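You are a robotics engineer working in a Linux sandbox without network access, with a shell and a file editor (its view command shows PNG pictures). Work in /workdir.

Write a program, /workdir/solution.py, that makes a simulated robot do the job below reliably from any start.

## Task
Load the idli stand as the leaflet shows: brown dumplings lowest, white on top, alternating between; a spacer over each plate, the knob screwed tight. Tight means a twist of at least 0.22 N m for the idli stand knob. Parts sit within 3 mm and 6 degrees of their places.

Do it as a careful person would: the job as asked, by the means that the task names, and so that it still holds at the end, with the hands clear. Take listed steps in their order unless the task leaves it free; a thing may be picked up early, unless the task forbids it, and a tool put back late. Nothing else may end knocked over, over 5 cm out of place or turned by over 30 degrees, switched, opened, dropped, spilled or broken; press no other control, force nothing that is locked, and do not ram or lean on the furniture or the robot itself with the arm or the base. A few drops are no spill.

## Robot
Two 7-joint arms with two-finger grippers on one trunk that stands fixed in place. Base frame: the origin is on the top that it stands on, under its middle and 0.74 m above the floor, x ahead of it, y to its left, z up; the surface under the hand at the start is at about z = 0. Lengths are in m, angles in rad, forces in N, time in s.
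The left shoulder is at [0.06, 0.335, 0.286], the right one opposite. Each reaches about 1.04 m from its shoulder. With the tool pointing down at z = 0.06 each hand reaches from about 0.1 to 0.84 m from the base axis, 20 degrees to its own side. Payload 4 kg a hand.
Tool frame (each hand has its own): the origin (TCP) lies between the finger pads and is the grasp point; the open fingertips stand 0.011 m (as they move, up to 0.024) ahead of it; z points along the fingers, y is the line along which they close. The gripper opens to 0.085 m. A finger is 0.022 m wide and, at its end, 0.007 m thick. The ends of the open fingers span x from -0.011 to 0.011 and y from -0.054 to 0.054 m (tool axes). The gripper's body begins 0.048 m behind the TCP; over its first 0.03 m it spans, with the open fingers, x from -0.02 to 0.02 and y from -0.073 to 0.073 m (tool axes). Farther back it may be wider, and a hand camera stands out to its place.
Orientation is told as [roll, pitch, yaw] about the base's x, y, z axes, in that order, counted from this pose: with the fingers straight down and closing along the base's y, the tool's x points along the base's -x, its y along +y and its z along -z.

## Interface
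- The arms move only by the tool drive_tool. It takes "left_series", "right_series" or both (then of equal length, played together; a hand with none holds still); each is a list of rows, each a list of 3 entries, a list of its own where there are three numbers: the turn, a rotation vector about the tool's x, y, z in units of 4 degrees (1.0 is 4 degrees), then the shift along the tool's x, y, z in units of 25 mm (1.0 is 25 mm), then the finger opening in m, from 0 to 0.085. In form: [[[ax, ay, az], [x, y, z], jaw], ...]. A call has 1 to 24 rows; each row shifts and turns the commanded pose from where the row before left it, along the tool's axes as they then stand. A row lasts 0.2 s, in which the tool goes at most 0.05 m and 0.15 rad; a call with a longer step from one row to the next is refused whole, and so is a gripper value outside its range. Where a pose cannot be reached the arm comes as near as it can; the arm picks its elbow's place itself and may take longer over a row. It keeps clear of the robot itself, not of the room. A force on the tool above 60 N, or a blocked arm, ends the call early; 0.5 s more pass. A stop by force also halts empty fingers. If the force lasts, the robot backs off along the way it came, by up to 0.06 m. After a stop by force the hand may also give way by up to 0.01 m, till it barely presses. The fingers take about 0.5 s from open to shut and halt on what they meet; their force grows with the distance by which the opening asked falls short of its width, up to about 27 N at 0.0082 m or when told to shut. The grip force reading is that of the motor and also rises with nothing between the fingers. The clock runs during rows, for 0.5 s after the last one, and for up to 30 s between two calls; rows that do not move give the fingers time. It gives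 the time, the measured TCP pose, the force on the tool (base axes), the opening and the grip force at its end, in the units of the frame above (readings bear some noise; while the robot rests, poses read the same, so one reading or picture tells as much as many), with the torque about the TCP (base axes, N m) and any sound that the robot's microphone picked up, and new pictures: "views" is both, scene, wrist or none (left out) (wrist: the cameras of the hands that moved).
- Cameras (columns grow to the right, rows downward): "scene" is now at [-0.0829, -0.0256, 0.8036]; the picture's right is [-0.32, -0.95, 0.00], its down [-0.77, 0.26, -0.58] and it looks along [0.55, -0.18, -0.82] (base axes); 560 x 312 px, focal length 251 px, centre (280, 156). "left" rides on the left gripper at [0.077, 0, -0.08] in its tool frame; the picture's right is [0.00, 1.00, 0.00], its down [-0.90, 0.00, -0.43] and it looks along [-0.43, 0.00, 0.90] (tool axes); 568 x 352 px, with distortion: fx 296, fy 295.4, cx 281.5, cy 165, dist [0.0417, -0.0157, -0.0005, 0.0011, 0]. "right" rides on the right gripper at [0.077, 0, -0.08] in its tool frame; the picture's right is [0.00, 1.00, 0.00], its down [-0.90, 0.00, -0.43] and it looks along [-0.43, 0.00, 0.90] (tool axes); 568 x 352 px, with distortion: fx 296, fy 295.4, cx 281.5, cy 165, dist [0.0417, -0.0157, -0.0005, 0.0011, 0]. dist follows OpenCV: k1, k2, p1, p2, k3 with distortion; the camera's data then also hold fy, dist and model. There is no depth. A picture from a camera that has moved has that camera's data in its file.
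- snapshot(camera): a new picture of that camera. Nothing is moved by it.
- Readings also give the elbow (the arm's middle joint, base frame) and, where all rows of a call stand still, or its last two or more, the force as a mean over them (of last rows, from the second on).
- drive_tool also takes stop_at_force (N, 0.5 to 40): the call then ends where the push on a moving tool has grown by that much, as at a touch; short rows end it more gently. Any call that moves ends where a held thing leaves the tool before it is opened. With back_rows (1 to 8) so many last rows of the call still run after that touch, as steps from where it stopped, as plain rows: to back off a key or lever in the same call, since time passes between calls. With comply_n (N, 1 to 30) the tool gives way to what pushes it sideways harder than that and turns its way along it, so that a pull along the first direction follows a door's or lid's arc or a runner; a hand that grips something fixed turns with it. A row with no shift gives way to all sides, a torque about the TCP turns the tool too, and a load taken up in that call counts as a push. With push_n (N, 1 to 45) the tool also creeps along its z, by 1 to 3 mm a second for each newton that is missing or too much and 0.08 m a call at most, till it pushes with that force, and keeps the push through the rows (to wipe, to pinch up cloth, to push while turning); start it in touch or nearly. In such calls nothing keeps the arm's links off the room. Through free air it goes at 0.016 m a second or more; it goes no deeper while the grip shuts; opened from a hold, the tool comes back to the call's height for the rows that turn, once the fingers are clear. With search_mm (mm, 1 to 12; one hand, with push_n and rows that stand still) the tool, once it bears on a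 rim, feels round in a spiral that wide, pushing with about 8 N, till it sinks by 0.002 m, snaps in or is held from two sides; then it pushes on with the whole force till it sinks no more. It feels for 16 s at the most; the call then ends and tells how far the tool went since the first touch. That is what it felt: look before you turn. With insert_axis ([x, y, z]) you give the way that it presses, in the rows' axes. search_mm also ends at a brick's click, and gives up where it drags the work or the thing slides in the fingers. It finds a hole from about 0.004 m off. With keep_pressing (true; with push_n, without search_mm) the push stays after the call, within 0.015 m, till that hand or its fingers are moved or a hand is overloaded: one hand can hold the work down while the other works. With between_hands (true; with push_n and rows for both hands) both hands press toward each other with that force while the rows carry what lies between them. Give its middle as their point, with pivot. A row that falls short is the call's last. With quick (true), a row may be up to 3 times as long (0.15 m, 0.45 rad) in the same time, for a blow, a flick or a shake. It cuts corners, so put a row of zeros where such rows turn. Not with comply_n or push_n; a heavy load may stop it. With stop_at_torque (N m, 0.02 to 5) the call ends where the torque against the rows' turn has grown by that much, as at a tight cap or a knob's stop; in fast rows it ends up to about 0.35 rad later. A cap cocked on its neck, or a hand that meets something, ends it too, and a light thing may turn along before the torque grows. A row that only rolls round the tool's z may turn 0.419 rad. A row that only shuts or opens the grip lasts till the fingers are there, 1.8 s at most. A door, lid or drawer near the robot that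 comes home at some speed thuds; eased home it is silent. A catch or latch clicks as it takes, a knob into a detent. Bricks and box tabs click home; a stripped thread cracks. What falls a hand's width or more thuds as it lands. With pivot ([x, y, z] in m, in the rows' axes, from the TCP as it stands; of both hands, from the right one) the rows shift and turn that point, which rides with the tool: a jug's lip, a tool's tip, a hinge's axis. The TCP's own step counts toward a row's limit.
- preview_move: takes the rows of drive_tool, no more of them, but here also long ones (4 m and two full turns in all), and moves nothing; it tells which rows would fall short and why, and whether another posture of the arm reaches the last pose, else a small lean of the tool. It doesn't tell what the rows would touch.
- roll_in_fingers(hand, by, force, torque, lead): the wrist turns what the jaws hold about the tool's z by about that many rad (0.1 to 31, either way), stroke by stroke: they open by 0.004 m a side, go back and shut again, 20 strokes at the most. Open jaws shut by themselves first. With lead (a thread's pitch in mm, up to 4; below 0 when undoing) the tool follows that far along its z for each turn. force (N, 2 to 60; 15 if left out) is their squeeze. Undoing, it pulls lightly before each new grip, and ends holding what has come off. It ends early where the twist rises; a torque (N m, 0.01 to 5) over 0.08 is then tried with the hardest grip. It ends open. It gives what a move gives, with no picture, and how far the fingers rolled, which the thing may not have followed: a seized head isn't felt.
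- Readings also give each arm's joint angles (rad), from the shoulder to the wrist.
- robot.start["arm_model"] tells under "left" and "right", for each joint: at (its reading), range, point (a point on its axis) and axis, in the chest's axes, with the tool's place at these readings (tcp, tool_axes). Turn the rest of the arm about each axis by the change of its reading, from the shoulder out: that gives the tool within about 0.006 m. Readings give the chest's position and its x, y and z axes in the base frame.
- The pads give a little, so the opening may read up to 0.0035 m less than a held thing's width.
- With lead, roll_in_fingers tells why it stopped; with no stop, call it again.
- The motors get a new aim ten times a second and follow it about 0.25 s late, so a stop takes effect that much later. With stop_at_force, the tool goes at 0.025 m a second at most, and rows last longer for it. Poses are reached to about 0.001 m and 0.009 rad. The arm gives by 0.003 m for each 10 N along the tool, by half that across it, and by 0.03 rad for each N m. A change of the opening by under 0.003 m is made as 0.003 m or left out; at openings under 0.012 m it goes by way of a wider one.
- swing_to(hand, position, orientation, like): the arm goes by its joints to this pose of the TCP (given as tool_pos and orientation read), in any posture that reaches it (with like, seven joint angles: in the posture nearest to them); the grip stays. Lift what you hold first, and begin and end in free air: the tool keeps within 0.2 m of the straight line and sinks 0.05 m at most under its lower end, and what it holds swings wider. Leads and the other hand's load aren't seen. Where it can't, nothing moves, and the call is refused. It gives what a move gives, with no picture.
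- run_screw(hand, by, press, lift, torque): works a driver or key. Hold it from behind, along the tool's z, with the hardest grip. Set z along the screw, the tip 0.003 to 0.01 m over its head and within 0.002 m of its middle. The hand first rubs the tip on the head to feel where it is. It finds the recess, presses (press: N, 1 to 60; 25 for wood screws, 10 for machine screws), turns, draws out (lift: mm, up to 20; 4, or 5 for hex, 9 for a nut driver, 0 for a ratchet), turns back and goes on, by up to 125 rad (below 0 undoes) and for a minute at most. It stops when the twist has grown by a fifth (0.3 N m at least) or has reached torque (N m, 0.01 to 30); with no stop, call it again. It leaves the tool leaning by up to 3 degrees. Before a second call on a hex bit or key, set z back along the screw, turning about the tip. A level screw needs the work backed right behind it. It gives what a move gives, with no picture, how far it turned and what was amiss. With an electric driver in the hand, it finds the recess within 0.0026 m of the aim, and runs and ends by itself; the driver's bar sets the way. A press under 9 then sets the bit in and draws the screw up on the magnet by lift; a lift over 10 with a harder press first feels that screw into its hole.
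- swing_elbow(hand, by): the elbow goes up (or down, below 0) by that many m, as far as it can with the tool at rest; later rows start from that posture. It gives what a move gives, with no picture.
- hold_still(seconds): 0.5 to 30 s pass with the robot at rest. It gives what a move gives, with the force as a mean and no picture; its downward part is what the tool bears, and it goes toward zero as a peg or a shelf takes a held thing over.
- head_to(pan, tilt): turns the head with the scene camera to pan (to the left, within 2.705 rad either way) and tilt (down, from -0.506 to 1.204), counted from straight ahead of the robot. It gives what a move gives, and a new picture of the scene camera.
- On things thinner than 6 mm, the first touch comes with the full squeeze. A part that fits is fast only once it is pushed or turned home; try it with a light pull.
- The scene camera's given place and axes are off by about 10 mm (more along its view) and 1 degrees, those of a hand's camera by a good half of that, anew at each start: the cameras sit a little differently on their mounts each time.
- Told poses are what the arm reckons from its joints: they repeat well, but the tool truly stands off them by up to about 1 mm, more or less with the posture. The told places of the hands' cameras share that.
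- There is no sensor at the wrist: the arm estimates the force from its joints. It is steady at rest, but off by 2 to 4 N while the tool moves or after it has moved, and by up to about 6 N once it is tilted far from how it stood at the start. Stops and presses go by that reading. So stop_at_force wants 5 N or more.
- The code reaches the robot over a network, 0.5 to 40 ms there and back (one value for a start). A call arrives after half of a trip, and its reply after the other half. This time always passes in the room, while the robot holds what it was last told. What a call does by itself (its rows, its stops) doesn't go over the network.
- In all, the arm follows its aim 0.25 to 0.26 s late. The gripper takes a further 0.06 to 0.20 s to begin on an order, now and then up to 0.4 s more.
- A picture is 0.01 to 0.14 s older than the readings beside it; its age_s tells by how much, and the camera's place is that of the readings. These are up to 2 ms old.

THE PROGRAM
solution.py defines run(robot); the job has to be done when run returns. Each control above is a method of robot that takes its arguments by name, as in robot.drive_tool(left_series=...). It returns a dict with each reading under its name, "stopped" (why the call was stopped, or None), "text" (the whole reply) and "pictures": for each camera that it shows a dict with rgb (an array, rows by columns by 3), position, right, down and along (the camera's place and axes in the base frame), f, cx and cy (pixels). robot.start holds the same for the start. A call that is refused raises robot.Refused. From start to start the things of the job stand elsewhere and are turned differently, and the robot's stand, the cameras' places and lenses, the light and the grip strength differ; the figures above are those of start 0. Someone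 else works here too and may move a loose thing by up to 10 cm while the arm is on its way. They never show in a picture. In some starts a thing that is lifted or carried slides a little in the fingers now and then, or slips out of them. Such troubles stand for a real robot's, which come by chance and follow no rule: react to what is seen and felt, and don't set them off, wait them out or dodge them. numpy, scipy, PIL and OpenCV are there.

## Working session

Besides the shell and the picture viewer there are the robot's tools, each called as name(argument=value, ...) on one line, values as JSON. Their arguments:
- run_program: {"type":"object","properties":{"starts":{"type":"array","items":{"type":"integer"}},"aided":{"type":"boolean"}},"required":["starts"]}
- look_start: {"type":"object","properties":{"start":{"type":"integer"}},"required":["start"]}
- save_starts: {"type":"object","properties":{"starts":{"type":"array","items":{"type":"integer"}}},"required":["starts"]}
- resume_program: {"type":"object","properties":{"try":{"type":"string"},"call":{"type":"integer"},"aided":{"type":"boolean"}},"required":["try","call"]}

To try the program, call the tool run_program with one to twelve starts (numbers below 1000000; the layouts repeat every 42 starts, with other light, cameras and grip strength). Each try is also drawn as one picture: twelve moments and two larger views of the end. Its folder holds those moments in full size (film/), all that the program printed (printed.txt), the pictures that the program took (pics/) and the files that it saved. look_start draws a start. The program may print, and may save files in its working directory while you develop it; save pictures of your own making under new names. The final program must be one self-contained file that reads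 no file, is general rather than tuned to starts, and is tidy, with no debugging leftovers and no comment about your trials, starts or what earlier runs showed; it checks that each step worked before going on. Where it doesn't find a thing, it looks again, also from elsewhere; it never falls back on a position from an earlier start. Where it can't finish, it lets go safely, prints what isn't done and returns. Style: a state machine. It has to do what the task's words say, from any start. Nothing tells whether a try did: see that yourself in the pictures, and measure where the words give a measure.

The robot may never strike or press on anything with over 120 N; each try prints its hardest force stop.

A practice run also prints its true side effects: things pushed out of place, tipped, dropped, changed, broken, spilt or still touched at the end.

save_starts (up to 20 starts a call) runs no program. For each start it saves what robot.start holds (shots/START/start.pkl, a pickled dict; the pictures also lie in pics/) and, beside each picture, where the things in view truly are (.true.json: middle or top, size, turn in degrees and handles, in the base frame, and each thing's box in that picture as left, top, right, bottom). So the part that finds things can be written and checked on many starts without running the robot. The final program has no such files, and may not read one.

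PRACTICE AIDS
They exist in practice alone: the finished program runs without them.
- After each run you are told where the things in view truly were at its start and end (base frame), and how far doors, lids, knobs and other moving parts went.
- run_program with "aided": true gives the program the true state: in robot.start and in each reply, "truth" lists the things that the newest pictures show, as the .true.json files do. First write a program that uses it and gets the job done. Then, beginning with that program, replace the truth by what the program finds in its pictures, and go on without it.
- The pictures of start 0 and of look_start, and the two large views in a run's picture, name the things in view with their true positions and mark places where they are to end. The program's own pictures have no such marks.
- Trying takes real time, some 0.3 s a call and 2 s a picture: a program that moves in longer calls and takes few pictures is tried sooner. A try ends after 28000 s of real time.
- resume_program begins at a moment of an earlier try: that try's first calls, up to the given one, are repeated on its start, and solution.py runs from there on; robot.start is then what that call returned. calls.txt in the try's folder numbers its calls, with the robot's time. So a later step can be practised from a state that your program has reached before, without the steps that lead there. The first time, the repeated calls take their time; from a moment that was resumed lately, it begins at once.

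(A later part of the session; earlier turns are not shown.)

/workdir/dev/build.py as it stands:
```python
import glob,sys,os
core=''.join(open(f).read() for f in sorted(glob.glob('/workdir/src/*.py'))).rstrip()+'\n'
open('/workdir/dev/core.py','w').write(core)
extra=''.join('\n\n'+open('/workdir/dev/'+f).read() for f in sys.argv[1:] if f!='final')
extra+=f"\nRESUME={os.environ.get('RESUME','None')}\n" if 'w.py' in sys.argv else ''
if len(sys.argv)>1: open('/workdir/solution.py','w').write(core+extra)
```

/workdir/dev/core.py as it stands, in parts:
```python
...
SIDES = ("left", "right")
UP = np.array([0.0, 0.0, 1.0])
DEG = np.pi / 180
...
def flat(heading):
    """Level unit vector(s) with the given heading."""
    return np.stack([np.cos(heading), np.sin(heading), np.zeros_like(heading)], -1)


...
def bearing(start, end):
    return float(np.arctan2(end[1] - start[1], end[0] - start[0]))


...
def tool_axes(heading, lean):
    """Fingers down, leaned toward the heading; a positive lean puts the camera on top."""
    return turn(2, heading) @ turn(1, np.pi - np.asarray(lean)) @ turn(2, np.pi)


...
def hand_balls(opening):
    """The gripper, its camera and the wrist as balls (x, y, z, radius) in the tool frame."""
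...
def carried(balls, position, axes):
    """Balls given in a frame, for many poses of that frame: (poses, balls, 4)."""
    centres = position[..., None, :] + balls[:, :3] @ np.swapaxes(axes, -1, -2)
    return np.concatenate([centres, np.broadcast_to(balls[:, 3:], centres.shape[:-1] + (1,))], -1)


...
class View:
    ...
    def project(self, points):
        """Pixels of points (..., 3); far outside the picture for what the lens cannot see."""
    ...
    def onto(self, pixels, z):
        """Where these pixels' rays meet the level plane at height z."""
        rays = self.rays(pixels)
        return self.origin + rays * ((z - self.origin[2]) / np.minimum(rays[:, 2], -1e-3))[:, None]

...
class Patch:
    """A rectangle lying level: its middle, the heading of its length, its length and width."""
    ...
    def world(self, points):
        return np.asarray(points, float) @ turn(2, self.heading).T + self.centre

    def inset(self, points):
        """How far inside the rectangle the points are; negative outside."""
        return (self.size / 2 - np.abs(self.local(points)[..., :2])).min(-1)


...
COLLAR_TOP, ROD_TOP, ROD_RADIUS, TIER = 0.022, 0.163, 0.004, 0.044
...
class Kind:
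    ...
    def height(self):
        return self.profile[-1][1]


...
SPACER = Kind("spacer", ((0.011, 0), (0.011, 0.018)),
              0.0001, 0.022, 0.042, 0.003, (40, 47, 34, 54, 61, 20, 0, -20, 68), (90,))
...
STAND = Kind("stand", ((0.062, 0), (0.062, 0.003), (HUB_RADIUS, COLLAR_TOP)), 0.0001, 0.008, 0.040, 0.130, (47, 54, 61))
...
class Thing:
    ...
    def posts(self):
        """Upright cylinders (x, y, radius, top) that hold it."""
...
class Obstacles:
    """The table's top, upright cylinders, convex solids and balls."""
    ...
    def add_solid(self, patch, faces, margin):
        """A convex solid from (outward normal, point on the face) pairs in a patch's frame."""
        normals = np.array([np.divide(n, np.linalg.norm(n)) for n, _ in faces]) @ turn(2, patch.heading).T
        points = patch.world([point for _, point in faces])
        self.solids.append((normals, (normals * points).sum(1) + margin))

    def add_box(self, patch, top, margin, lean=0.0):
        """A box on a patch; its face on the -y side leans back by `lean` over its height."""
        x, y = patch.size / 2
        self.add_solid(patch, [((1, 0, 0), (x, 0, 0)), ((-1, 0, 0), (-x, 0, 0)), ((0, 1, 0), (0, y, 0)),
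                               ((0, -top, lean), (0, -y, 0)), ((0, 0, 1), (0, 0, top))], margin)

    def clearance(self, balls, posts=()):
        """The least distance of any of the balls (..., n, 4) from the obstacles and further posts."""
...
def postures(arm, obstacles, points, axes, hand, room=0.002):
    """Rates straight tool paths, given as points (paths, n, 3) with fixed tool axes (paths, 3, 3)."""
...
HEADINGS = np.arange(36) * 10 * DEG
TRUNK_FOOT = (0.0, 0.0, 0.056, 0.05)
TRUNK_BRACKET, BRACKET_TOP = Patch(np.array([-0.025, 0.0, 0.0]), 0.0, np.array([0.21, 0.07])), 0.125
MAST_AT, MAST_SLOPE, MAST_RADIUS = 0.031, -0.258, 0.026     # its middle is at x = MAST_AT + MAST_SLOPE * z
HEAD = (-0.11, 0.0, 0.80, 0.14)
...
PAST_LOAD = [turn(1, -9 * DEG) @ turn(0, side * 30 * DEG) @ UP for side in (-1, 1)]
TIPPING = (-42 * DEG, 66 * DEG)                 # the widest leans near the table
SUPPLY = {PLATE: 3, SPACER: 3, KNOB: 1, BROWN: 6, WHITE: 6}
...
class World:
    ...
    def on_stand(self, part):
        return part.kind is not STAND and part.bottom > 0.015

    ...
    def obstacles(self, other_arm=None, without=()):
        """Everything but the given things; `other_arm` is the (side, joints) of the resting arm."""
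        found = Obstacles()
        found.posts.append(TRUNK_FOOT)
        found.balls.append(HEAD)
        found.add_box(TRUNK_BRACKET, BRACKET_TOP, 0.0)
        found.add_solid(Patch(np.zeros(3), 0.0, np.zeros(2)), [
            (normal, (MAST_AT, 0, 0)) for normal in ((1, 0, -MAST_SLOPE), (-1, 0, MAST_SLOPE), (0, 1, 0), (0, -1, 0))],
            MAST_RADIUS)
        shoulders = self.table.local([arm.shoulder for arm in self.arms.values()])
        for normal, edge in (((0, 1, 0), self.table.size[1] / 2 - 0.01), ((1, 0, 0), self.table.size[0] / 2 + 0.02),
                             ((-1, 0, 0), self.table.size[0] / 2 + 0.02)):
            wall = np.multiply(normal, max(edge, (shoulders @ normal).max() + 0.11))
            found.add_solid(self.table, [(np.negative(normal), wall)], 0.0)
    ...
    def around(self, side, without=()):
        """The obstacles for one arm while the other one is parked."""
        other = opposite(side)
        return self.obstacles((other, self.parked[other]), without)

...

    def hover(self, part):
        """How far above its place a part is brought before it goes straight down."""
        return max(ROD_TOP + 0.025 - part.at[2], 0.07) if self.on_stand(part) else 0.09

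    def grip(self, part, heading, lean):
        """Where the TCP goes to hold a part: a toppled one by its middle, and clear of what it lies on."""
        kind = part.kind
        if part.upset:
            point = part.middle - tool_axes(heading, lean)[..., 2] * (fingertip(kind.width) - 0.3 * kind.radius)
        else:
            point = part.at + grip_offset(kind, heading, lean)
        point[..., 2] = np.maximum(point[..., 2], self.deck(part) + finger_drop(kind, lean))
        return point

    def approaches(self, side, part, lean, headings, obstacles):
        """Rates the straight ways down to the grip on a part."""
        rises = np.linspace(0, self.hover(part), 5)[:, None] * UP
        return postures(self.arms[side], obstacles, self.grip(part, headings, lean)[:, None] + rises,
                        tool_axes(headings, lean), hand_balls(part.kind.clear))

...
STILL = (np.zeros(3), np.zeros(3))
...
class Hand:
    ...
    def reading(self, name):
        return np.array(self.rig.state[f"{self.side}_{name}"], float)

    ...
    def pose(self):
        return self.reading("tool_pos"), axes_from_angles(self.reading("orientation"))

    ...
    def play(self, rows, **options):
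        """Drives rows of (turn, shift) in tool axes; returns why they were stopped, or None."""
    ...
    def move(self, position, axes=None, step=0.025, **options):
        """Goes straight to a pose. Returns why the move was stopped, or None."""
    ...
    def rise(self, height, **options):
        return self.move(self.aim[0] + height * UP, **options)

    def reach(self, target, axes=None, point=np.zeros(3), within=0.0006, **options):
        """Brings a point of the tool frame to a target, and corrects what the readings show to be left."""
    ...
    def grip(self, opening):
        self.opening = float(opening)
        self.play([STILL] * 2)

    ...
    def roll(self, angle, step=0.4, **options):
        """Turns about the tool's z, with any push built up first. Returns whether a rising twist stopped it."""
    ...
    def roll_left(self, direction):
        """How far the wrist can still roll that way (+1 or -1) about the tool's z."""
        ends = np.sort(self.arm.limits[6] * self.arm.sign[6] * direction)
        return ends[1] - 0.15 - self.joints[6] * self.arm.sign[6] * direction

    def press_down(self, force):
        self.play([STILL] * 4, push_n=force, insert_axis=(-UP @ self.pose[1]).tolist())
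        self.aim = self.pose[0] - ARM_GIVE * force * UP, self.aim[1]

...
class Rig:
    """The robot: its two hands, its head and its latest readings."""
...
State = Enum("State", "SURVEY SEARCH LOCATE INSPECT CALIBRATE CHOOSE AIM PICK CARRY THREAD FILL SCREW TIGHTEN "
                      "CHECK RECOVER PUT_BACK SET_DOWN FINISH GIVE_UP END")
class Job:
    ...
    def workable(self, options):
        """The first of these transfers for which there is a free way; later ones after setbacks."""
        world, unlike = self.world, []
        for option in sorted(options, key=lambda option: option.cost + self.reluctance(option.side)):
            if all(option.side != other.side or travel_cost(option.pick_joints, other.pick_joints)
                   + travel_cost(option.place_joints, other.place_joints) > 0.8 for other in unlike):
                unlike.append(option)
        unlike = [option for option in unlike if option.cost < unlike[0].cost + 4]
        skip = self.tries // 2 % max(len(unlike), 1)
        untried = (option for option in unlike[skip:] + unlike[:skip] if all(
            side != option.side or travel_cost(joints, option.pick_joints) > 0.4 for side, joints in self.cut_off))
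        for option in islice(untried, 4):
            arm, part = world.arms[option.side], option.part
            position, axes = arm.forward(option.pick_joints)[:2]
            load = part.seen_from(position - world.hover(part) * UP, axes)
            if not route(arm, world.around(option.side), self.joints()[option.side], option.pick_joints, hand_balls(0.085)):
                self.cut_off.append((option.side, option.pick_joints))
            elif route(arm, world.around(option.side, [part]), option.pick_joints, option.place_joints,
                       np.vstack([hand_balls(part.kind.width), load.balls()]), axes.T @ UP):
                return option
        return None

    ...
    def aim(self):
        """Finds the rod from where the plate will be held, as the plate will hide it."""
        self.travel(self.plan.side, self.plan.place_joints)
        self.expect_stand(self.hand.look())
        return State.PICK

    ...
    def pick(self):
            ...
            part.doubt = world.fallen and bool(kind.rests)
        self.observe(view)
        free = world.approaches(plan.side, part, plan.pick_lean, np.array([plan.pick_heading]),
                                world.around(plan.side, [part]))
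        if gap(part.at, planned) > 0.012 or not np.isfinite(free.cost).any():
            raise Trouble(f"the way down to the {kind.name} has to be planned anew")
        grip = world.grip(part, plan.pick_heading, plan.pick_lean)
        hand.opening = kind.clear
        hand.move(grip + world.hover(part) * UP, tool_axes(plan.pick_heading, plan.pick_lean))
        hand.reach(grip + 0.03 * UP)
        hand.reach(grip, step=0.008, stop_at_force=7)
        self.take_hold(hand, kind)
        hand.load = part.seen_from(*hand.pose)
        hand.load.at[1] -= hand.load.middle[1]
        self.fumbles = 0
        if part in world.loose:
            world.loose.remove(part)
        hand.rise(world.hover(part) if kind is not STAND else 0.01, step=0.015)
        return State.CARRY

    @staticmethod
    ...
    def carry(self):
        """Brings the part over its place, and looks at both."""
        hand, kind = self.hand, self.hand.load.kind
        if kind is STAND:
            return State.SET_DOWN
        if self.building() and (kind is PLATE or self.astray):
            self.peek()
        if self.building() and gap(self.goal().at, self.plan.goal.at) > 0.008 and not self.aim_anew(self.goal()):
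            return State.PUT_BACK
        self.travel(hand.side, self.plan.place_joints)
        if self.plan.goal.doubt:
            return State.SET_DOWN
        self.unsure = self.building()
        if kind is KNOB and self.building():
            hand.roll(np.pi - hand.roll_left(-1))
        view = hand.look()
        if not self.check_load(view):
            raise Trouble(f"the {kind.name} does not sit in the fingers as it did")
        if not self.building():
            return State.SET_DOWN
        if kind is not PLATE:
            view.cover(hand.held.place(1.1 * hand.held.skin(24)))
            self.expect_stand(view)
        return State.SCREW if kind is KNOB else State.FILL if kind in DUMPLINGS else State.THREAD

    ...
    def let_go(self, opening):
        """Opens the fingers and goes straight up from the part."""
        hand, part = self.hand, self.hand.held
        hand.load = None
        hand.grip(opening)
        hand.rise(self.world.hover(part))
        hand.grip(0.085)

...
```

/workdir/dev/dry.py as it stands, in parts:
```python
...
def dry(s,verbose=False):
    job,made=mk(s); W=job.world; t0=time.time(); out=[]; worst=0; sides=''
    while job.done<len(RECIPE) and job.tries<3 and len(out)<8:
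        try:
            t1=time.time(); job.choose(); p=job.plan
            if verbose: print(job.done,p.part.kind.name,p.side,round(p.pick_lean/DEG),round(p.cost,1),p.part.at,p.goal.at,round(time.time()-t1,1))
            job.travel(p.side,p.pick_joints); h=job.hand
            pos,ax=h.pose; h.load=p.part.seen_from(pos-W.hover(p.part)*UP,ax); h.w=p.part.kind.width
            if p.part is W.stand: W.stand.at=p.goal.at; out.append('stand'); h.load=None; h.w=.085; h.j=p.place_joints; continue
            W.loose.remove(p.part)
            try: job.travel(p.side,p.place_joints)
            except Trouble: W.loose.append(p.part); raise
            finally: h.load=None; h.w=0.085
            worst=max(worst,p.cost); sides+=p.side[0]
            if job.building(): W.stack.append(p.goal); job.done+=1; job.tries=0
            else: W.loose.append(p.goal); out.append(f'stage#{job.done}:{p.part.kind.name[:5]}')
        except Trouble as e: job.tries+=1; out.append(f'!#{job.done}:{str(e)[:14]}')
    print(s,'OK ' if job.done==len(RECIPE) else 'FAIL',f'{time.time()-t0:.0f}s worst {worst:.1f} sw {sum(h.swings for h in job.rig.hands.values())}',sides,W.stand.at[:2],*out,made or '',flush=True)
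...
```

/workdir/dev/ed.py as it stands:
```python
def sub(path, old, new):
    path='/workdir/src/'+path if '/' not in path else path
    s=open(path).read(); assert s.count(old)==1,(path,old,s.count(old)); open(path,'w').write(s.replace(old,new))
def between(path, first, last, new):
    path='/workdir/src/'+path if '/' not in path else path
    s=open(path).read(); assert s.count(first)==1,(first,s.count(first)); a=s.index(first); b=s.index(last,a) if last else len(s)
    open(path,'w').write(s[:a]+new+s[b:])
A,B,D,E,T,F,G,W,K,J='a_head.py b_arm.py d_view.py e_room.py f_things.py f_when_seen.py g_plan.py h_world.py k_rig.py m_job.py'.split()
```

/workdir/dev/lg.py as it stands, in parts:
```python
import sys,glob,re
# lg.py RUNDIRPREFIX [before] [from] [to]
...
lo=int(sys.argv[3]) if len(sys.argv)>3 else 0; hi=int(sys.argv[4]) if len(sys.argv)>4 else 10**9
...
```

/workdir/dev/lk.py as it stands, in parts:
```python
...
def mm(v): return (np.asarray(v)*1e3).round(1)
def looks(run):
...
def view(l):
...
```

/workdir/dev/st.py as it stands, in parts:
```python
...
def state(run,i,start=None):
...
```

View /workdir/dev/m1.png

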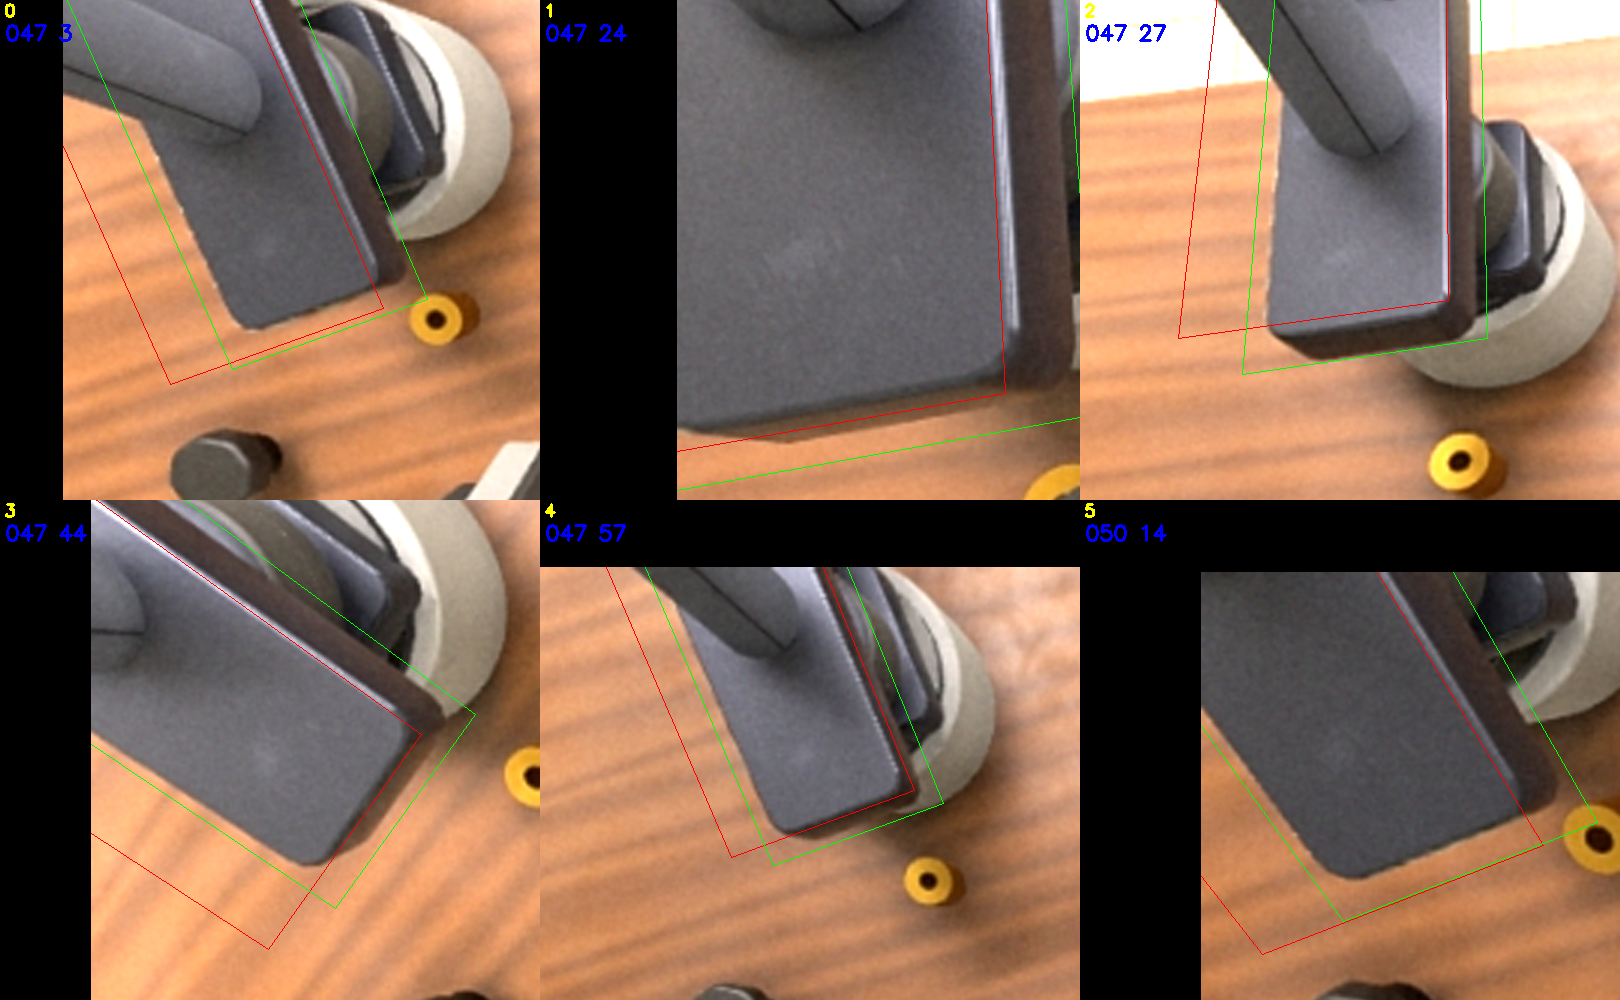

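```bash
cd /workdir/dev; cat > /tmp/b.py <<'E'
from lk import *
from scipy.optimize import least_squares
# triangulate the plate's top front corners from hand-read pixels
def tri(obs):
    A=[];b=[]
    for run,i,(cx,cy),(ox,oy) in obs:
        v=view(looks(run)[i]); p=v.project(np.array([[0.05,0,0.11]]))[0]; x,y=(p*3).astype(int)
        pix=np.array([cx-ox+x+30-300,cy-oy+y+50-300])/3-0.5
        d=v.onto([pix],0)[0]-v.origin; d/=np.linalg.norm(d); M=np.eye(3)-np.outer(d,d); A.append(M); b.append(M@v.origin)
    return np.linalg.lstsq(np.vstack(A),np.hstack(b),rcond=None)[0]
R='047_start19'
print(mm(tri([(R,3,(383,285),(0,0)),(R,27,(1452,305),(1080,0)),(R,44,(428,728),(0,500)),(R,24,(1020,365),(540,0)),(R,57,(907,785),(540,500))])))
print(mm(tri([(R,3,(235,338),(0,0)),(R,27,(1263,333),(1080,0)),(R,44,(308,872),(0,500)),(R,57,(775,838),(540,500))])))
print('bottom',mm(tri([(R,3,(412,275),(0,0)),(R,27,(1478,333),(1080,0)),(R,44,(452,718),(0,500)),(R,24,(1072,380),(540,0)),(R,57,(921,800),(540,500))])))
E
./py /tmp/b.py
cat > /tmp/c.py <<'E'
from st import *
import core
job,ls=state('050_start19',34); W=job.world
sp=[p for p in W.loose if p.kind is SPACER][0]; print(sp.at)
for top,front,half in ((0.125,0.08,0.035),(0.115,0.077,0.031)):
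  core.BRACKET_TOP=top; core.TRUNK_BRACKET=Patch(np.array([(front-0.13)/2,0,0]),0.0,np.array([front+0.13,2*half]))
  for name,rises in (('0.03',np.linspace(0,0.03,5)[:,None]*UP),('0.05',np.linspace(0,0.05,5)[:,None]*UP),('slant',np.array([(0,0,0),(0,0,0.015),(0,0,0.03),(0.025,0,0.06),(0.05,0,0.09)]))):
    for side in SIDES:
        o=[]
        for lean in SPACER.leans:
            l=lean*DEG; r=postures(W.arms[side],W.around(side,[sp]),W.grip(sp,HEADINGS,l)[:,None]+rises,tool_axes(HEADINGS,l),hand_balls(SPACER.clear))
            o.append(f'{lean}:{r.cost.min():.1f}@{r.cost.min(1).argmin()*10}')
        print(top,name,side,*o)
E
./py /tmp/c.py
```

```text
[ 72.3  27.8 107.7]
[ 71.  -26.9 104.8]
bottom [69.8 23.4 83.1]
[ 0.1 -0.   0. ]
0.125 0.03 left 40:inf@0 47:inf@0 34:inf@0 54:inf@0 61:inf@0 20:inf@0 0:inf@0 -20:inf@0 68:inf@0
0.125 0.03 right 40:inf@0 47:inf@0 34:inf@0 54:inf@0 61:inf@0 20:inf@0 0:inf@0 -20:inf@0 68:inf@0
0.125 0.05 left 40:inf@0 47:inf@0 34:inf@0 54:inf@0 61:inf@0 20:inf@0 0:inf@0 -20:inf@0 68:inf@0
0.125 0.05 right 40:inf@0 47:inf@0 34:inf@0 54:inf@0 61:inf@0 20:inf@0 0:inf@0 -20:inf@0 68:inf@0
0.125 slant left 40:inf@0 47:inf@0 34:inf@0 54:inf@0 61:inf@0 20:inf@0 0:inf@0 -20:inf@0 68:inf@0
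0.125 slant right 40:inf@0 47:inf@0 34:inf@0 54:inf@0 61:inf@0 20:inf@0 0:inf@0 -20:inf@0 68:inf@0
0.115 0.03 left 40:inf@0 47:inf@0 34:inf@0 54:inf@0 61:inf@0 20:inf@0 0:inf@0 -20:inf@0 68:inf@0
0.115 0.03 right 40:inf@0 47:inf@0 34:inf@0 54:inf@0 61:inf@0 20:inf@0 0:inf@0 -20:inf@0 68:inf@0
0.115 0.05 left 40:inf@0 47:inf@0 34:inf@0 54:inf@0 61:inf@0 20:inf@0 0:inf@0 -20:inf@0 68:inf@0
0.115 0.05 right 40:inf@0 47:inf@0 34:inf@0 54:inf@0 61:inf@0 20:inf@0 0:inf@0 -20:inf@0 68:inf@0
0.115 slant left 40:inf@0 47:inf@0 34:inf@0 54:inf@0 61:inf@0 20:inf@0 0:inf@0 -20:inf@0 68:inf@0
0.115 slant right 40:inf@0 47:inf@0 34:inf@0 54:inf@0 61:inf@0 20:inf@0 0:inf@0 -20:inf@0 68:inf@0
```

```bash
cd /workdir/dev; cat > /tmp/c.py <<'E'
from st import *
import core
job,ls=state('050_start19',34); W=job.world
sp=[p for p in W.loose if p.kind is SPACER][0]; print(sp.at*1e3)
top,front,half=0.112,0.075,0.031
core.BRACKET_TOP=top; core.TRUNK_BRACKET=Patch(np.array([(front-0.13)/2,0,0]),0.0,np.array([front+0.13,2*half]))
side='right'; O=W.around(side,[sp]); print(O.posts[:3],len(O.posts))
hb=hand_balls(SPACER.clear)
for lean in (-40,-30,-20,0,20,40,54,68,75):
    l=lean*DEG; P=W.grip(sp,HEADINGS,l); ax=tool_axes(HEADINGS,l)
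    B=carried(hb,P,ax); c=O.clearance(B[:,:,None]); k=c.min(1).argmax()
    O2=Obstacles(); O2.posts=O.posts; c2=O2.clearance(B)
    r=[postures(W.arms[s],Obstacles(),P[:,None],ax,hb).cost.min(1)[k] for s in SIDES]
    print(lean,'best heading',k*10,'clear %.1f'%(c[k].min()*1e3),'ball',hb[c[k].argmin()],B[k,c[k].argmin()],'posts only %.1f'%(c2[k]*1e3),np.round(r,1))
E
./py /tmp/c.py
```

```text
[ 86.2 -11.5   0. ]
[(0.0, 0.0, 0.056, 0.05), (np.float64(0.3958460279413308), np.float64(-0.2003232942084396), np.float64(0.017800000000000017), np.float64(0.037)), (np.float64(0.32786587649360116), np.float64(-0.20532197041424566), np.float64(0.017799999999999986), np.float64(0.03699999999999999))] 26
-40 best heading 350 clear -1.0 ball [-0.  0.  0.  0.] [ 0.1 -0.   0.   0. ] posts only 4.9 [1.4 1.5]
-30 best heading 350 clear -1.2 ball [-0.  0.  0.  0.] [ 0.1 -0.   0.   0. ] posts only 4.9 [1.3 1.7]
-20 best heading 350 clear -1.1 ball [-0.  0.  0.  0.] [ 0.1 -0.   0.   0. ] posts only 4.8 [1.4 2. ]
0 best heading 0 clear -10.8 ball [ 0.  -0.  -0.1  0. ] [0.1 0.  0.1 0. ] posts only 4.1 [2.  2.4]
20 best heading 170 clear -1.1 ball [ 0. -0.  0.  0.] [ 0.1 -0.   0.   0. ] posts only 4.8 [1.4 2. ]
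40 best heading 170 clear -1.0 ball [ 0. -0.  0.  0.] [ 0.1 -0.   0.   0. ] posts only 4.9 [1.4 1.5]
54 best heading 180 clear -0.1 ball [ 0.   0.1 -0.1  0. ] [0.2 0.  0.1 0. ] posts only -0.1 [1.5 1.5]
68 best heading 140 clear -6.1 ball [ 0. -0.  0.  0.] [ 0.1 -0.   0.   0. ] posts only 1.2 [inf inf]
75 best heading 120 clear -13.5 ball [-0.   0.  -0.1  0. ] [ 0.1 -0.1  0.   0. ] posts only -13.5 [inf inf]
```

```bash
cd /workdir/dev; cat > /tmp/e.py <<'E'
from ed import *
sub(G,'''    def add_box(self, patch, top, margin, lean=0.0):
        """A box on a patch; its face on the -y side leans back by `lean` over its height."""
        x, y = patch.size / 2
        self.add_solid(patch, [((1, 0, 0), (x, 0, 0)), ((-1, 0, 0), (-x, 0, 0)), ((0, 1, 0), (0, y, 0)),
                               ((0, -top, lean), (0, -y, 0)), ((0, 0, 1), (0, 0, top))], margin)
''','''    def add_box(self, patch, top, margin, lean=0.0, bottom=-1.0):
        """A box over a patch; its face on the -y side leans back by `lean` over its height."""
        x, y = patch.size / 2
        self.add_solid(patch, [((1, 0, 0), (x, 0, 0)), ((-1, 0, 0), (-x, 0, 0)),
                               ((0, 1, 0), (0, y, 0)), ((0, -top, lean), (0, -y, 0)),
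                               ((0, 0, 1), (0, 0, top)), ((0, 0, -1), (0, 0, bottom))], margin)
''')
sub(W,'''TRUNK_FOOT = (0.0, 0.0, 0.056, 0.05)
TRUNK_BRACKET, BRACKET_TOP = Patch(np.array([-0.025, 0.0, 0.0]), 0.0, np.array([0.21, 0.07])), 0.125
''','''TRUNK_FOOT, TRUNK_NECK = (0.0, 0.0, 0.056, 0.05), (0.0, 0.0, 0.046, 0.10)
TRUNK_BRACKET = Patch(np.array([-0.028, 0.0, 0.0]), 0.0, np.array([0.208, 0.064]))
BRACKET_BOTTOM, BRACKET_TOP = 0.08, 0.114
''')
sub(W,'''        found.posts.append(TRUNK_FOOT)
''','''        found.posts += [TRUNK_FOOT, TRUNK_NECK]
''')
sub(W,'found.add_box(TRUNK_BRACKET, BRACKET_TOP, 0.0)','found.add_box(TRUNK_BRACKET, BRACKET_TOP, 0.0, bottom=BRACKET_BOTTOM)')
E
./py /tmp/e.py; ./py build.py; cat > /tmp/c.py <<'E'
from st import *
import core
job,ls=state('050_start19',34); W=job.world
sp=[p for p in W.loose if p.kind is SPACER][0]
for name,rises in (('0.03',np.linspace(0,0.03,5)[:,None]*UP),('0.05',np.linspace(0,0.05,5)[:,None]*UP),('0.09',np.linspace(0,0.09,5)[:,None]*UP),('slant',np.array([(0,0,0),(0,0,0.015),(0,0,0.03),(0.025,0,0.06),(0.05,0,0.09)])),('slant2',np.array([(0,0,0),(0,0,0.02),(0.015,0,0.04),(0.03,0,0.06),(0.05,0,0.09)]))):
    for side in SIDES:
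        o=[]
        for lean in SPACER.leans:
            l=lean*DEG; r=postures(W.arms[side],W.around(side,[sp]),W.grip(sp,HEADINGS,l)[:,None]+rises,tool_axes(HEADINGS,l),hand_balls(SPACER.clear))
            o.append(f'{lean}:{r.cost.min():.1f}@{r.cost.min(1).argmin()*10}')
        print(name,side,*o)
E
./py /tmp/c.py
```

```text
0.03 left 40:1.4@170 47:1.4@170 34:1.4@180 54:1.5@170 61:1.8@140 20:1.7@180 0:inf@0 -20:inf@0 68:inf@0
0.03 right 40:1.4@190 47:1.5@170 34:1.4@180 54:1.5@170 61:2.0@170 20:1.9@180 0:inf@0 -20:inf@0 68:inf@0
0.05 left 40:inf@0 47:1.8@180 34:inf@0 54:1.9@170 61:2.0@170 20:inf@0 0:inf@0 -20:inf@0 68:inf@0
0.05 right 40:inf@0 47:1.8@180 34:inf@0 54:1.9@170 61:2.0@170 20:inf@0 0:inf@0 -20:inf@0 68:inf@0
0.09 left 40:inf@0 47:inf@0 34:inf@0 54:inf@0 61:inf@0 20:inf@0 0:inf@0 -20:inf@0 68:inf@0
0.09 right 40:inf@0 47:inf@0 34:inf@0 54:inf@0 61:inf@0 20:inf@0 0:inf@0 -20:inf@0 68:inf@0
slant left 40:1.4@180 47:1.5@170 34:1.4@180 54:1.5@170 61:2.1@170 20:1.7@180 0:inf@0 -20:inf@0 68:inf@0
slant right 40:1.4@180 47:1.5@170 34:1.5@180 54:1.5@170 61:2.1@170 20:2.0@180 0:inf@0 -20:inf@0 68:inf@0
slant2 left 40:1.4@180 47:1.5@170 34:1.4@180 54:1.5@170 61:2.1@170 20:1.5@170 0:inf@0 -20:inf@0 68:inf@0
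slant2 right 40:1.4@180 47:1.5@170 34:1.4@190 54:1.5@170 61:2.0@170 20:1.8@180 0:inf@0 -20:inf@0 68:inf@0
```

```bash
cd /workdir/dev; grep -n "hover" ../src/*.py | cut -c1-170; cat > /tmp/e.py <<'E'
from ed import *
between(W,'    def hover(self, part):','    def grip(self, part, heading, lean):','''    def hover(self, part):
        """From the grip on a part to where the hand stands first: above it, and clear of the trunk's bracket."""
        if self.on_stand(part):
            return max(ROD_TOP + 0.025 - part.at[2], 0.07) * UP
        return 0.09 * UP + 0.05 * flat(bearing((0, 0), part.at)) * (TRUNK_BRACKET.inset(part.at) > -0.045)

''')
sub(W,'''        """Rates the straight ways down to the grip on a part."""
        rises = np.linspace(0, self.hover(part), 5)[:, None] * UP
''','''        """Rates the ways down to the grip on a part."""
        rises = np.vstack([np.zeros(3), np.linspace(PLUMB_WAY * UP, self.hover(part), 4)])
''')
sub(W,'''TIPPING = (''','''PLUMB_WAY = 0.03                                # so much of the way down to a part is always plumb
TIPPING = (''')
sub(J,'position - world.hover(part) * UP, axes','position - world.hover(part), axes')
sub(J,'''        hand.move(grip + world.hover(part) * UP, tool_axes(plan.pick_heading, plan.pick_lean))
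        hand.reach(grip + 0.03 * UP)
''','''        hand.move(grip + world.hover(part), tool_axes(plan.pick_heading, plan.pick_lean))
        hand.reach(grip + PLUMB_WAY * UP)
''')
sub(J,'''        hand.rise(world.hover(part) if kind is not STAND else 0.01, step=0.015)
        return State.CARRY
''','''        if kind is STAND:
            hand.rise(0.01)
            return State.SET_DOWN
        self.withdraw(part)
        return State.CARRY

    def withdraw(self, part):
        """Goes up from the grip on a part, with it or without."""
        grip, hover = self.hand.aim[0], self.world.hover(part)
        for offset in [PLUMB_WAY * UP, hover] if hover[:2].any() else [hover]:
            self.hand.move(grip + offset, step=0.015)
''')
sub(J,'''        hand.rise(self.world.hover(part))
''','''        self.withdraw(part)
''')
sub(J,'Opens the fingers and goes straight up from the part.','Opens the fingers and goes up from the part.')
sub('./dry.py','pos-W.hover(p.part)*UP','pos-W.hover(p.part)')
E
./py /tmp/e.py; grep -n "def inset" -A5 ../src/*.py; grep -n "^choose.*TROUBLE" ../runs/050_start19/log.txt | head -1; sed -n 478,482p ../runs/050_start19/calls.txt; RESUME="('050_start19',34,'CHECK','left')" ./py build.py w.py
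```

```text
../src/h_world.py:261:    def hover(self, part):
../src/h_world.py:277:        rises = np.linspace(0, self.hover(part), 5)[:, None] * UP
../src/m_job.py:308:            load = part.seen_from(position - world.hover(part) * UP, axes)
../src/m_job.py:436:        hand.move(grip + world.hover(part) * UP, tool_axes(plan.pick_heading, plan.pick_lean))
../src/m_job.py:445:        hand.rise(world.hover(part) if kind is not STAND else 0.01, step=0.015)
../src/m_job.py:543:        hand.rise(self.world.hover(part))
../src/e_room.py:22:    def inset(self, points):
../src/e_room.py-23-        """How far inside the rectangle the points are; negative outside."""
../src/e_room.py-24-        return (self.size / 2 - np.abs(self.local(points)[..., :2])).min(-1)
../src/e_room.py-25-
../src/e_room.py-26-
../src/e_room.py-27-def level_grid(centre, half, step, z=0.0):
75:choose [217] looks 35-34 TROUBLE no way found to place spacer of tier 3 []
478 756.4 s drive_tool
479 757.7 s drive_tool
480 757.7 s snapshot
481 783.0 s drive_tool
482 783.7 s drive_tool
```

resume_program(try="050_start19", call=479, aided=true)

```text
start 19: the program ran to its end; ended at 1179 s after 255 calls; force stops 0; side effects: none; picture: runs/051_start19/film.png
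truly, at the start (base frame, m): idli stand foot middle [0.267, 0.178, 0.081], turned 88.0 degrees; idli plate middle [0.221, 0.4, 0.013], turned -101.0 degrees; ragi dumpling middle [0.243, -0.009, 0.021], turned -85.0 degrees; ragi dumpling middle [0.317, -0.072, 0.021], turned -48.0 degrees; ragi dumpling middle [0.39, -0.134, 0.021], turned -11.0 degrees; ragi dumpling middle [0.26, -0.213, 0.021], turned 26.0 degrees; idli plate middle [0.431, 0.379, 0.013], turned -88.0 degrees; brass spacer middle [0.103, 0.093, 0.009], turned -98.0 degrees; ragi dumpling middle [0.379, 0.002, 0.021], turned 63.0 degrees; rice dumpling middle [0.249, -0.077, 0.021], turned 100.0 degrees; ragi dumpling middle [0.322, -0.139, 0.021], turned 137.0 degrees; rice dumpling middle [0.395, -0.202, 0.021], turned 174.0 degrees; idli plate middle [0.356, 0.658, 0.013], turned 89.0 degrees; brass spacer middle [0.445, 0.133, 0.009], turned -35.0 degrees; rice dumpling middle [0.311, -0.004, 0.021], turned -149.0 degrees; rice dumpling middle [0.384, -0.066, 0.021], turned -112.0 degrees
truly, at the end (base frame, m): idli plate middle [0.189, -0.097, 0.042], turned 100.0 degrees; brass spacer middle [0.175, -0.098, 0.151], turned -93.0 degrees; ragi dumpling middle [0.189, -0.144, 0.092], turned 134.0 degrees; idli plate middle [0.184, -0.097, 0.086], turned 145.0 degrees; ragi dumpling middle [0.225, -0.124, 0.052], turned 23.0 degrees; rice dumpling middle [0.135, -0.106, 0.085], turned 0.0 degrees; rice dumpling middle [0.15, -0.137, 0.131], turned 18.0 degrees; idli plate middle [0.178, -0.098, 0.13], turned 102.0 degrees; rice dumpling middle [0.201, -0.058, 0.138], turned 111.0 degrees; rice dumpling middle [0.214, -0.124, 0.139], turned -5.0 degrees; rice dumpling middle [0.136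, -0.072, 0.13], turned 73.0 degrees; idli stand knob middle [0.173, -0.098, 0.176], turned -122.0 degrees; dumpling tray middle [0.319, -0.105, 0.005], turned -85.0 degrees
SCREW: the knob did not catch the thread
CARRY: the stand is not where it was
CARRY: the stand is not where it was
PUT_BACK: the left arm's swing was stopped (None)
PUT_BACK: the left arm's swing was stopped (None)
PUT_BACK: the left arm's swing was stopped (None)
PUT_BACK: the left arm's swing was stopped (None)
PUT_BACK: the left arm's swing was stopped (None)
PUT_BACK: the left arm's swing was stopped (None)
PUT_BACK: the left arm's swing was stopped (None)
PUT_BACK: the left arm's swing was stopped (None)
PUT_BACK: the left arm's swing was stopped (None)
PUT_BACK: the left arm's swing was stopped (None)
Not done: the knob and the 0 steps after it.
tilted [('stand', [184.0, -98.0, 0.0], 7), ('plate', [189.0, -97.0, 29.0], 7), ('spacer', [175.0, -98.0, 142.0], 7), ('brown dumpling', [189.0, -144.0, 75.5], 7), ('brown dumpling', [172.0, -51.0, 74.5], 7), ('plate', [184.0, -97.0, 73.0], 7), ('white dumpling', [135.0, -106.0, 68.5], 7), ('white dumpling', [150.0, -137.0, 114.5], 7), ('plate', [178.0, -98.0, 117.0], 7), ('white dumpling', [226.0, -89.0, 80.5], 7), ('white dumpling', [201.0, -58.0, 121.5], 7), ('white dumpling', [214.0, -124.0, 122.5], 7), ('white dumpling', [136.0, -72.0, 113.5], 7)]
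done 18 troubles 13 real 483
```

```bash
cd /workdir/dev; ./py lg.py 051_start19 99 0 330 | cut -c1-170 | grep -v -E "part err|seen off" | head -90
```

```text
survey [0] L0-1 table [291. 196. 0.] 270 leaflet [623.5 136. 0. ] tray [ 314.9 -109.6 0. ] 94
check [0] L0-0 goal-truth [ 0.2 -0.9 -0. ] yaw0.3 top [ 0.2 -0.9 -0. ] yaw0.3 
choose [1] L1-0 #13 spacer left lean 40/40 cost 2.1 from [ 86.2 -11.6 0. ] to [196.2 133.1 136. ] -> PICK
 hold 0.0213 31.8
 load 2 True before [-1.7 -0.5 0.3] after [-0.7 -0.8 0.3] w 0.0213 31.6
carry [12] L2-2 top err [ 0.2 -0.9 -0. ] yaw0.3 
 * 17 row 3 (left): force w [201.8 134.7 190.3] F [-0.9, -0.5, 0.6] Tz 0.08 w 0.0213 31.9
 * 20 row 3 (left): force w [203. 133.6 190.7] F [-2.0, 0.2, 0.7] Tz 0.34 w 0.0213 31.9
 * 23 row 3 (left): force w [200.5 133.1 190.7] F [-1.5, 1.1, 0.3] Tz 0.35 w 0.0213 32.2
 * 27 row 3 (left): force w [203.4 135.5 190.9] F [-0.8, 0.2, 2.3] Tz 0.15 w 0.0213 31.6
 * 33 row 2 (left): force w [200.9 135.9 164.1] F [-1.7, -0.2, 2.0] Tz 0.16 w 0.0213 31.5
thread [15] L3-2 plate/spacer [200.9 135.2 234.3]
check [36] L3-3 goal-truth [ 1.1 -0.7 0. ] top [ 0.1 -0.7 -0. ] yaw0.3 
choose [37] L4-3 #14 white left lean -20/-20 cost 3.9 from [ 254.2 -146.4 4. ] to [151.8 145.7 112. ] -> PICK
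 hold 0.0333 1.5
 load 5 True before [ 0.5 -0.1 0.6] after [ 0.1 -0.4 -0.1] w 0.0333 1.2
carry [48] L5-5 top err [ 0.1 -0.7 -0. ] yaw0.3 
check [56] L7-7 goal-truth [-1.2 -1.3 0.5] top [ 0.1 -0.7 -0. ] yaw0.3 INWELL 1.3
choose [57] L8-7 #15 white left lean 10/10 cost 3.1 from [385.3 -62.6 4. ] to [183.6 89. 112. ] -> PICK
 hold 0.0335 1.6
 load 9 True before [0.3 0.6 0.2] after [-0.6 0.4 0.6] w 0.0335 1.2
carry [69] L9-9 top err [-0.1 -0.4 -0. ] yaw0.2 
check [78] L11-11 goal-truth [-0.5 0.4 0.5] top [ 0.1 -0.3 -0. ] yaw0.2 INWELL 1.0
choose [79] L12-11 #16 white left lean 20/20 cost 3.4 from [ 327.9 -206.7 4. ] to [240.3 121.2 112. ] -> PICK
 hold 0.0343 1.2
 load 13 True before [-0.9 0.2 0.6] after [-0.9 -0.5 1.2] w 0.0343 0.5
carry [90] L13-13 top err [ 0.1 -0.4 -0. ] yaw0.2 
check [103] L15-15 goal-truth [-0.6 -0.9 -0.5] top [ 0.2 -0.4 -0. ] yaw0.3 INWELL 1.0
choose [104] L16-15 #17 white right lean 0/0 cost 3.2 from [ 395.6 -202.1 4. ] to [208.6 177.9 112. ] -> PICK
 hold 0.0333 1.5
 load 17 True before [-0.4 1.3 0.3] after [-0.6 1.7 -1.6] w 0.0333 1.7
carry [116] L17-17 top err [-0.5 1.2 -0. ] yaw0.6 
check [124] L19-19 goal-truth [-0.1 1.3 -0.5] top [-0.4 1. -0. ] yaw0.5 INWELL 0.7
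choose [125] L20-19 #18 knob left lean 0/0 cost 2.2 from [ 117.4 -119.9 0. ] to [195.6 135. 154. ] -> PICK
 hold 0.0351 32.3
 load 21 True before n/a after n/a w 0.0351 31.8
carry [138] L21-21 top err [ 0.2 0.1 -0. ] yaw0.3 
 * 148 row 4 (left): force w [196.6 134.1 192.2] F [0.3, 2.3, 0.9] Tz 0.14 w 0.0351 32.0
 * 159 row 5 (left): force w [197.8 133.9 191.5] F [0.4, 1.2, -14.2] Tz 0.0 w 0.0351 32.2
 * 170 row 5 (left): force w [194.4 135.9 190.8] F [-0.2, 1.3, -13.8] Tz 0.01 w 0.0351 31.2
 * 178 row 5 (left): force w [194.7 132.6 190. ] F [0.1, 1.6, -13.0] Tz -0.01 w 0.0351 31.6
 * 186 row 5 (left): force w [197.3 136.9 189. ] F [0.6, 0.2, -15.5] Tz 0.11 w 0.0351 31.7
 * 197 row 5 (left): force w [193. 133.5 188.1] F [-0.9, 2.0, -13.6] Tz 0.04 w 0.0351 31.9
 * 205 row 5 (left): force w [197. 131.2 187.6] F [-0.3, 1.2, -14.7] Tz 0.09 w 0.0351 31.8
screw [141] L22-22 TROUBLE the knob did not catch the thread []
 load 23 True before n/a after n/a w 0.0351 32.0
 load 24 True before n/a after n/a w 0.0351 31.6
carry [213] L24-24 TROUBLE the stand is not where it was []
 load 25 True before n/a after n/a w 0.0351 32.0
carry [218] L26-27 TROUBLE the stand is not where it was []
 load 28 True before n/a after n/a w 0.0351 31.4
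 swing off 225 [ -3.8 -10.3 26.9] [1.44, 0.55, 0.0, 1.75, -0.0, 0.84, 1.17] [1.464, 0.503, 0.005, 1.724, 0.012, 0.88, 1.155] t: 1158.1
left_tool_pos: [0.1127, -0.13, 0.1538]
left_orientation: [-0.038, 0.003, 0.518]
left_ft_force: [-4.7, -0.3, 34.5]
left_wrist_torque: [0.27,
put_back [224] L29-28 TROUBLE the left arm's swing was stopped (None) [('stand', [166.0, -113.0, 0.0], 32), ('plate', [189.0, -106.0, 49.0], 32), ('spacer', [133.0, -121.
 load 29 False before n/a after n/a w 0.0359 17.1
 swing off 228 [ -3.7 -10.3 26.1] [1.44, 0.55, 0.0, 1.75, -0.0, 0.84, 1.17] [1.463, 0.508, 0.003, 1.717, 0.012, 0.888, 1.154] t: 1159.9
left_tool_pos: [0.1128, -0.13, 0.153]
left_orientation: [-0.031, 0.002, 0.52]
left_ft_force: [-5.2, 1.3, 33.6]
left_wrist_torque: [0.06, -0.
put_back [227] L30-29 TROUBLE the left arm's swing was stopped (None) [('stand', [166.0, -113.0, 0.0], 32), ('plate', [189.0, -106.0, 49.0], 32), ('spacer', [133.0, -121.
 load 30 False before n/a after n/a w 0.0359 17.0
 swing off 231 [-3.8 -9.7 26.2] [1.44, 0.55, 0.0, 1.75, -0.0, 0.84, 1.17] [1.461, 0.506, 0.0, 1.717, 0.014, 0.888, 1.152] t: 1161.7
left_tool_pos: [0.1127, -0.1294, 0.1531]
left_orientation: [-0.031, 0.002, 0.52]
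left_ft_force: [-4.0, -0.4, 32.8]
left_wrist_torque: [0.27,
put_back [230] L31-30 TROUBLE the left arm's swing was stopped (None) [('stand', [166.0, -112.0, 0.0], 32), ('plate', [189.0, -105.0, 49.0], 32), ('spacer', [133.0, -121.
 load 31 False before n/a after n/a w 0.0359 16.4
 swing off 234 [-3.6 -9.5 26.2] [1.44, 0.55, 0.0, 1.75, -0.0, 0.84, 1.17] [1.459, 0.506, -0.002, 1.717, 0.014, 0.888, 1.152] t: 1163.5
left_tool_pos: [0.1129, -0.1292, 0.1531]
left_orientation: [-0.03, 0.002, 0.52]
left_ft_force: [-4.7, 0.1, 33.2]
left_wrist_torque: [0.18, -
put_back [233] L32-31 TROUBLE the left arm's swing was stopped (None) [('stand', [166.0, -112.0, 0.0], 32), ('plate', [189.0, -105.0, 49.0], 32), ('spacer', [133.0, -121.
 load 32 False before n/a after n/a w 0.0359 16.4
 swing off 237 [-3.8 -9.3 26.1] [1.44, 0.55, 0.0, 1.75, -0.0, 0.84, 1.17] [1.459, 0.508, -0.003, 1.717, 0.017, 0.89, 1.148] t: 1165.3
left_tool_pos: [0.1127, -0.129, 0.153]
left_orientation: [-0.03, 0.0, 0.52]
left_ft_force: [-5.1, 0.9, 33.6]
left_wrist_torque: [0.14, -0.42
put_back [236] L33-32 TROUBLE the left arm's swing was stopped (None) [('stand', [166.0, -112.0, 0.0], 32), ('plate', [189.0, -105.0, 49.0], 32), ('spacer', [133.0, -121.
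 load 33 False before n/a after n/a w 0.0359 16.5
 swing off 240 [-3.6 -9.1 26.1] [1.44, 0.55, 0.0, 1.75, -0.0, 0.84, 1.17] [1.457, 0.508, -0.005, 1.719, 0.017, 0.89, 1.148] t: 1167.1
left_tool_pos: [0.1129, -0.1288, 0.153]
left_orientation: [-0.03, 0.0, 0.52]
left_ft_force: [-6.2, 2.4, 34.1]
```

View /workdir/runs/051_start19/film.png

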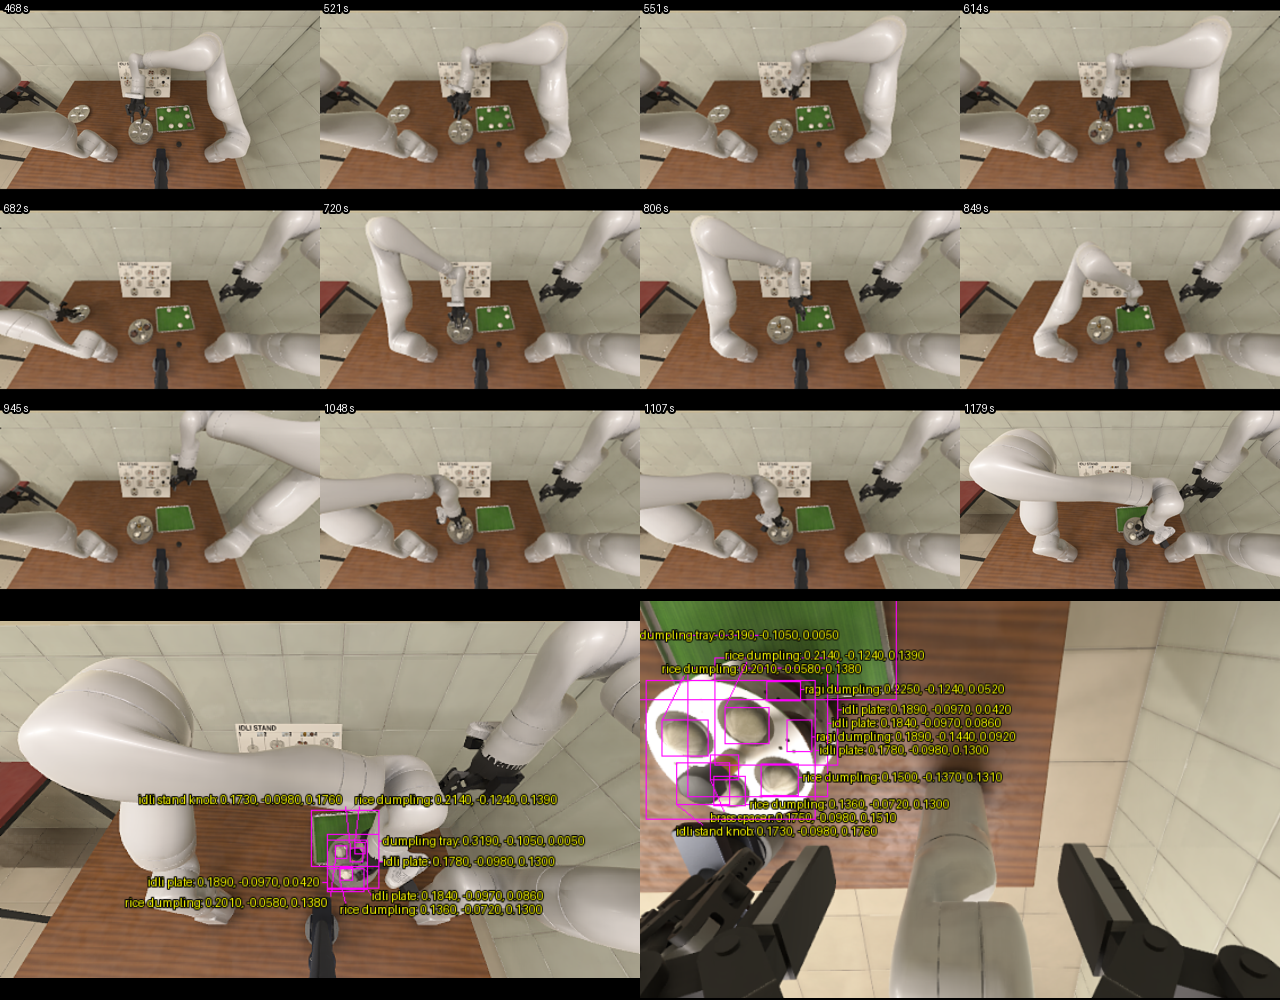

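```bash
cd /workdir/dev; sed -n 618,636p ../runs/051_start19/calls.txt; cat > kn3.py <<'E'
def run(robot):
    np.set_printoptions(precision=1,suppress=True,linewidth=200)
    mm=lambda v:(np.asarray(v)*1e3).round(1)
    rig=Rig(robot); h=min(rig.hands.values(),key=lambda h:h.width); h.opening=0.0
    def rep(tag): print(tag,'z %.1f F %.1f'%(h.pose[0][2]*1e3,h.reading('ft_force')[2]),end=' | ')
    def steps(n,d):
        for i in range(n):
            h.play([(np.zeros(3),d*UP@h.pose[1])]); rep('')
        h.aim=h.pose[0],h.aim[1]; print()
    rep('start'); p=h.pose[0]
    steps(5,0.002); steps(5,-0.002); h.reach(p,within=0.0004); rep('back'); print()
    h.rise(-0.014,step=0.003,stop_at_force=6); rep('dab'); h.press_down(6); rep('press')
    h.roll(h.roll_left(1),step=0.3,push_n=6); rep('rolled'); h.move(h.pose[0]); rep('eased'); print()
    steps(7,0.002); steps(7,-0.002)
    h.play([(np.zeros(3),0.0025*UP@h.pose[1])]*2+[STILL]); rep('old test')
E
./py build.py kn3.py
```

```text
618 968.2 s swing_to
619 968.9 s drive_tool
620 969.0 s snapshot
621 972.0 s drive_tool
622 972.0 s snapshot
623 973.3 s drive_tool
624 974.0 s drive_tool
625 974.8 s drive_tool
626 975.5 s drive_tool
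627 976.8 s drive_tool
628 978.1 s drive_tool
629 986.5 s drive_tool
630 987.2 s drive_tool
631 988.3 s drive_tool
632 989.2 s drive_tool
633 995.2 s drive_tool
634 996.0 s drive_tool
635 996.7 s drive_tool
636 997.4 s drive_tool
```

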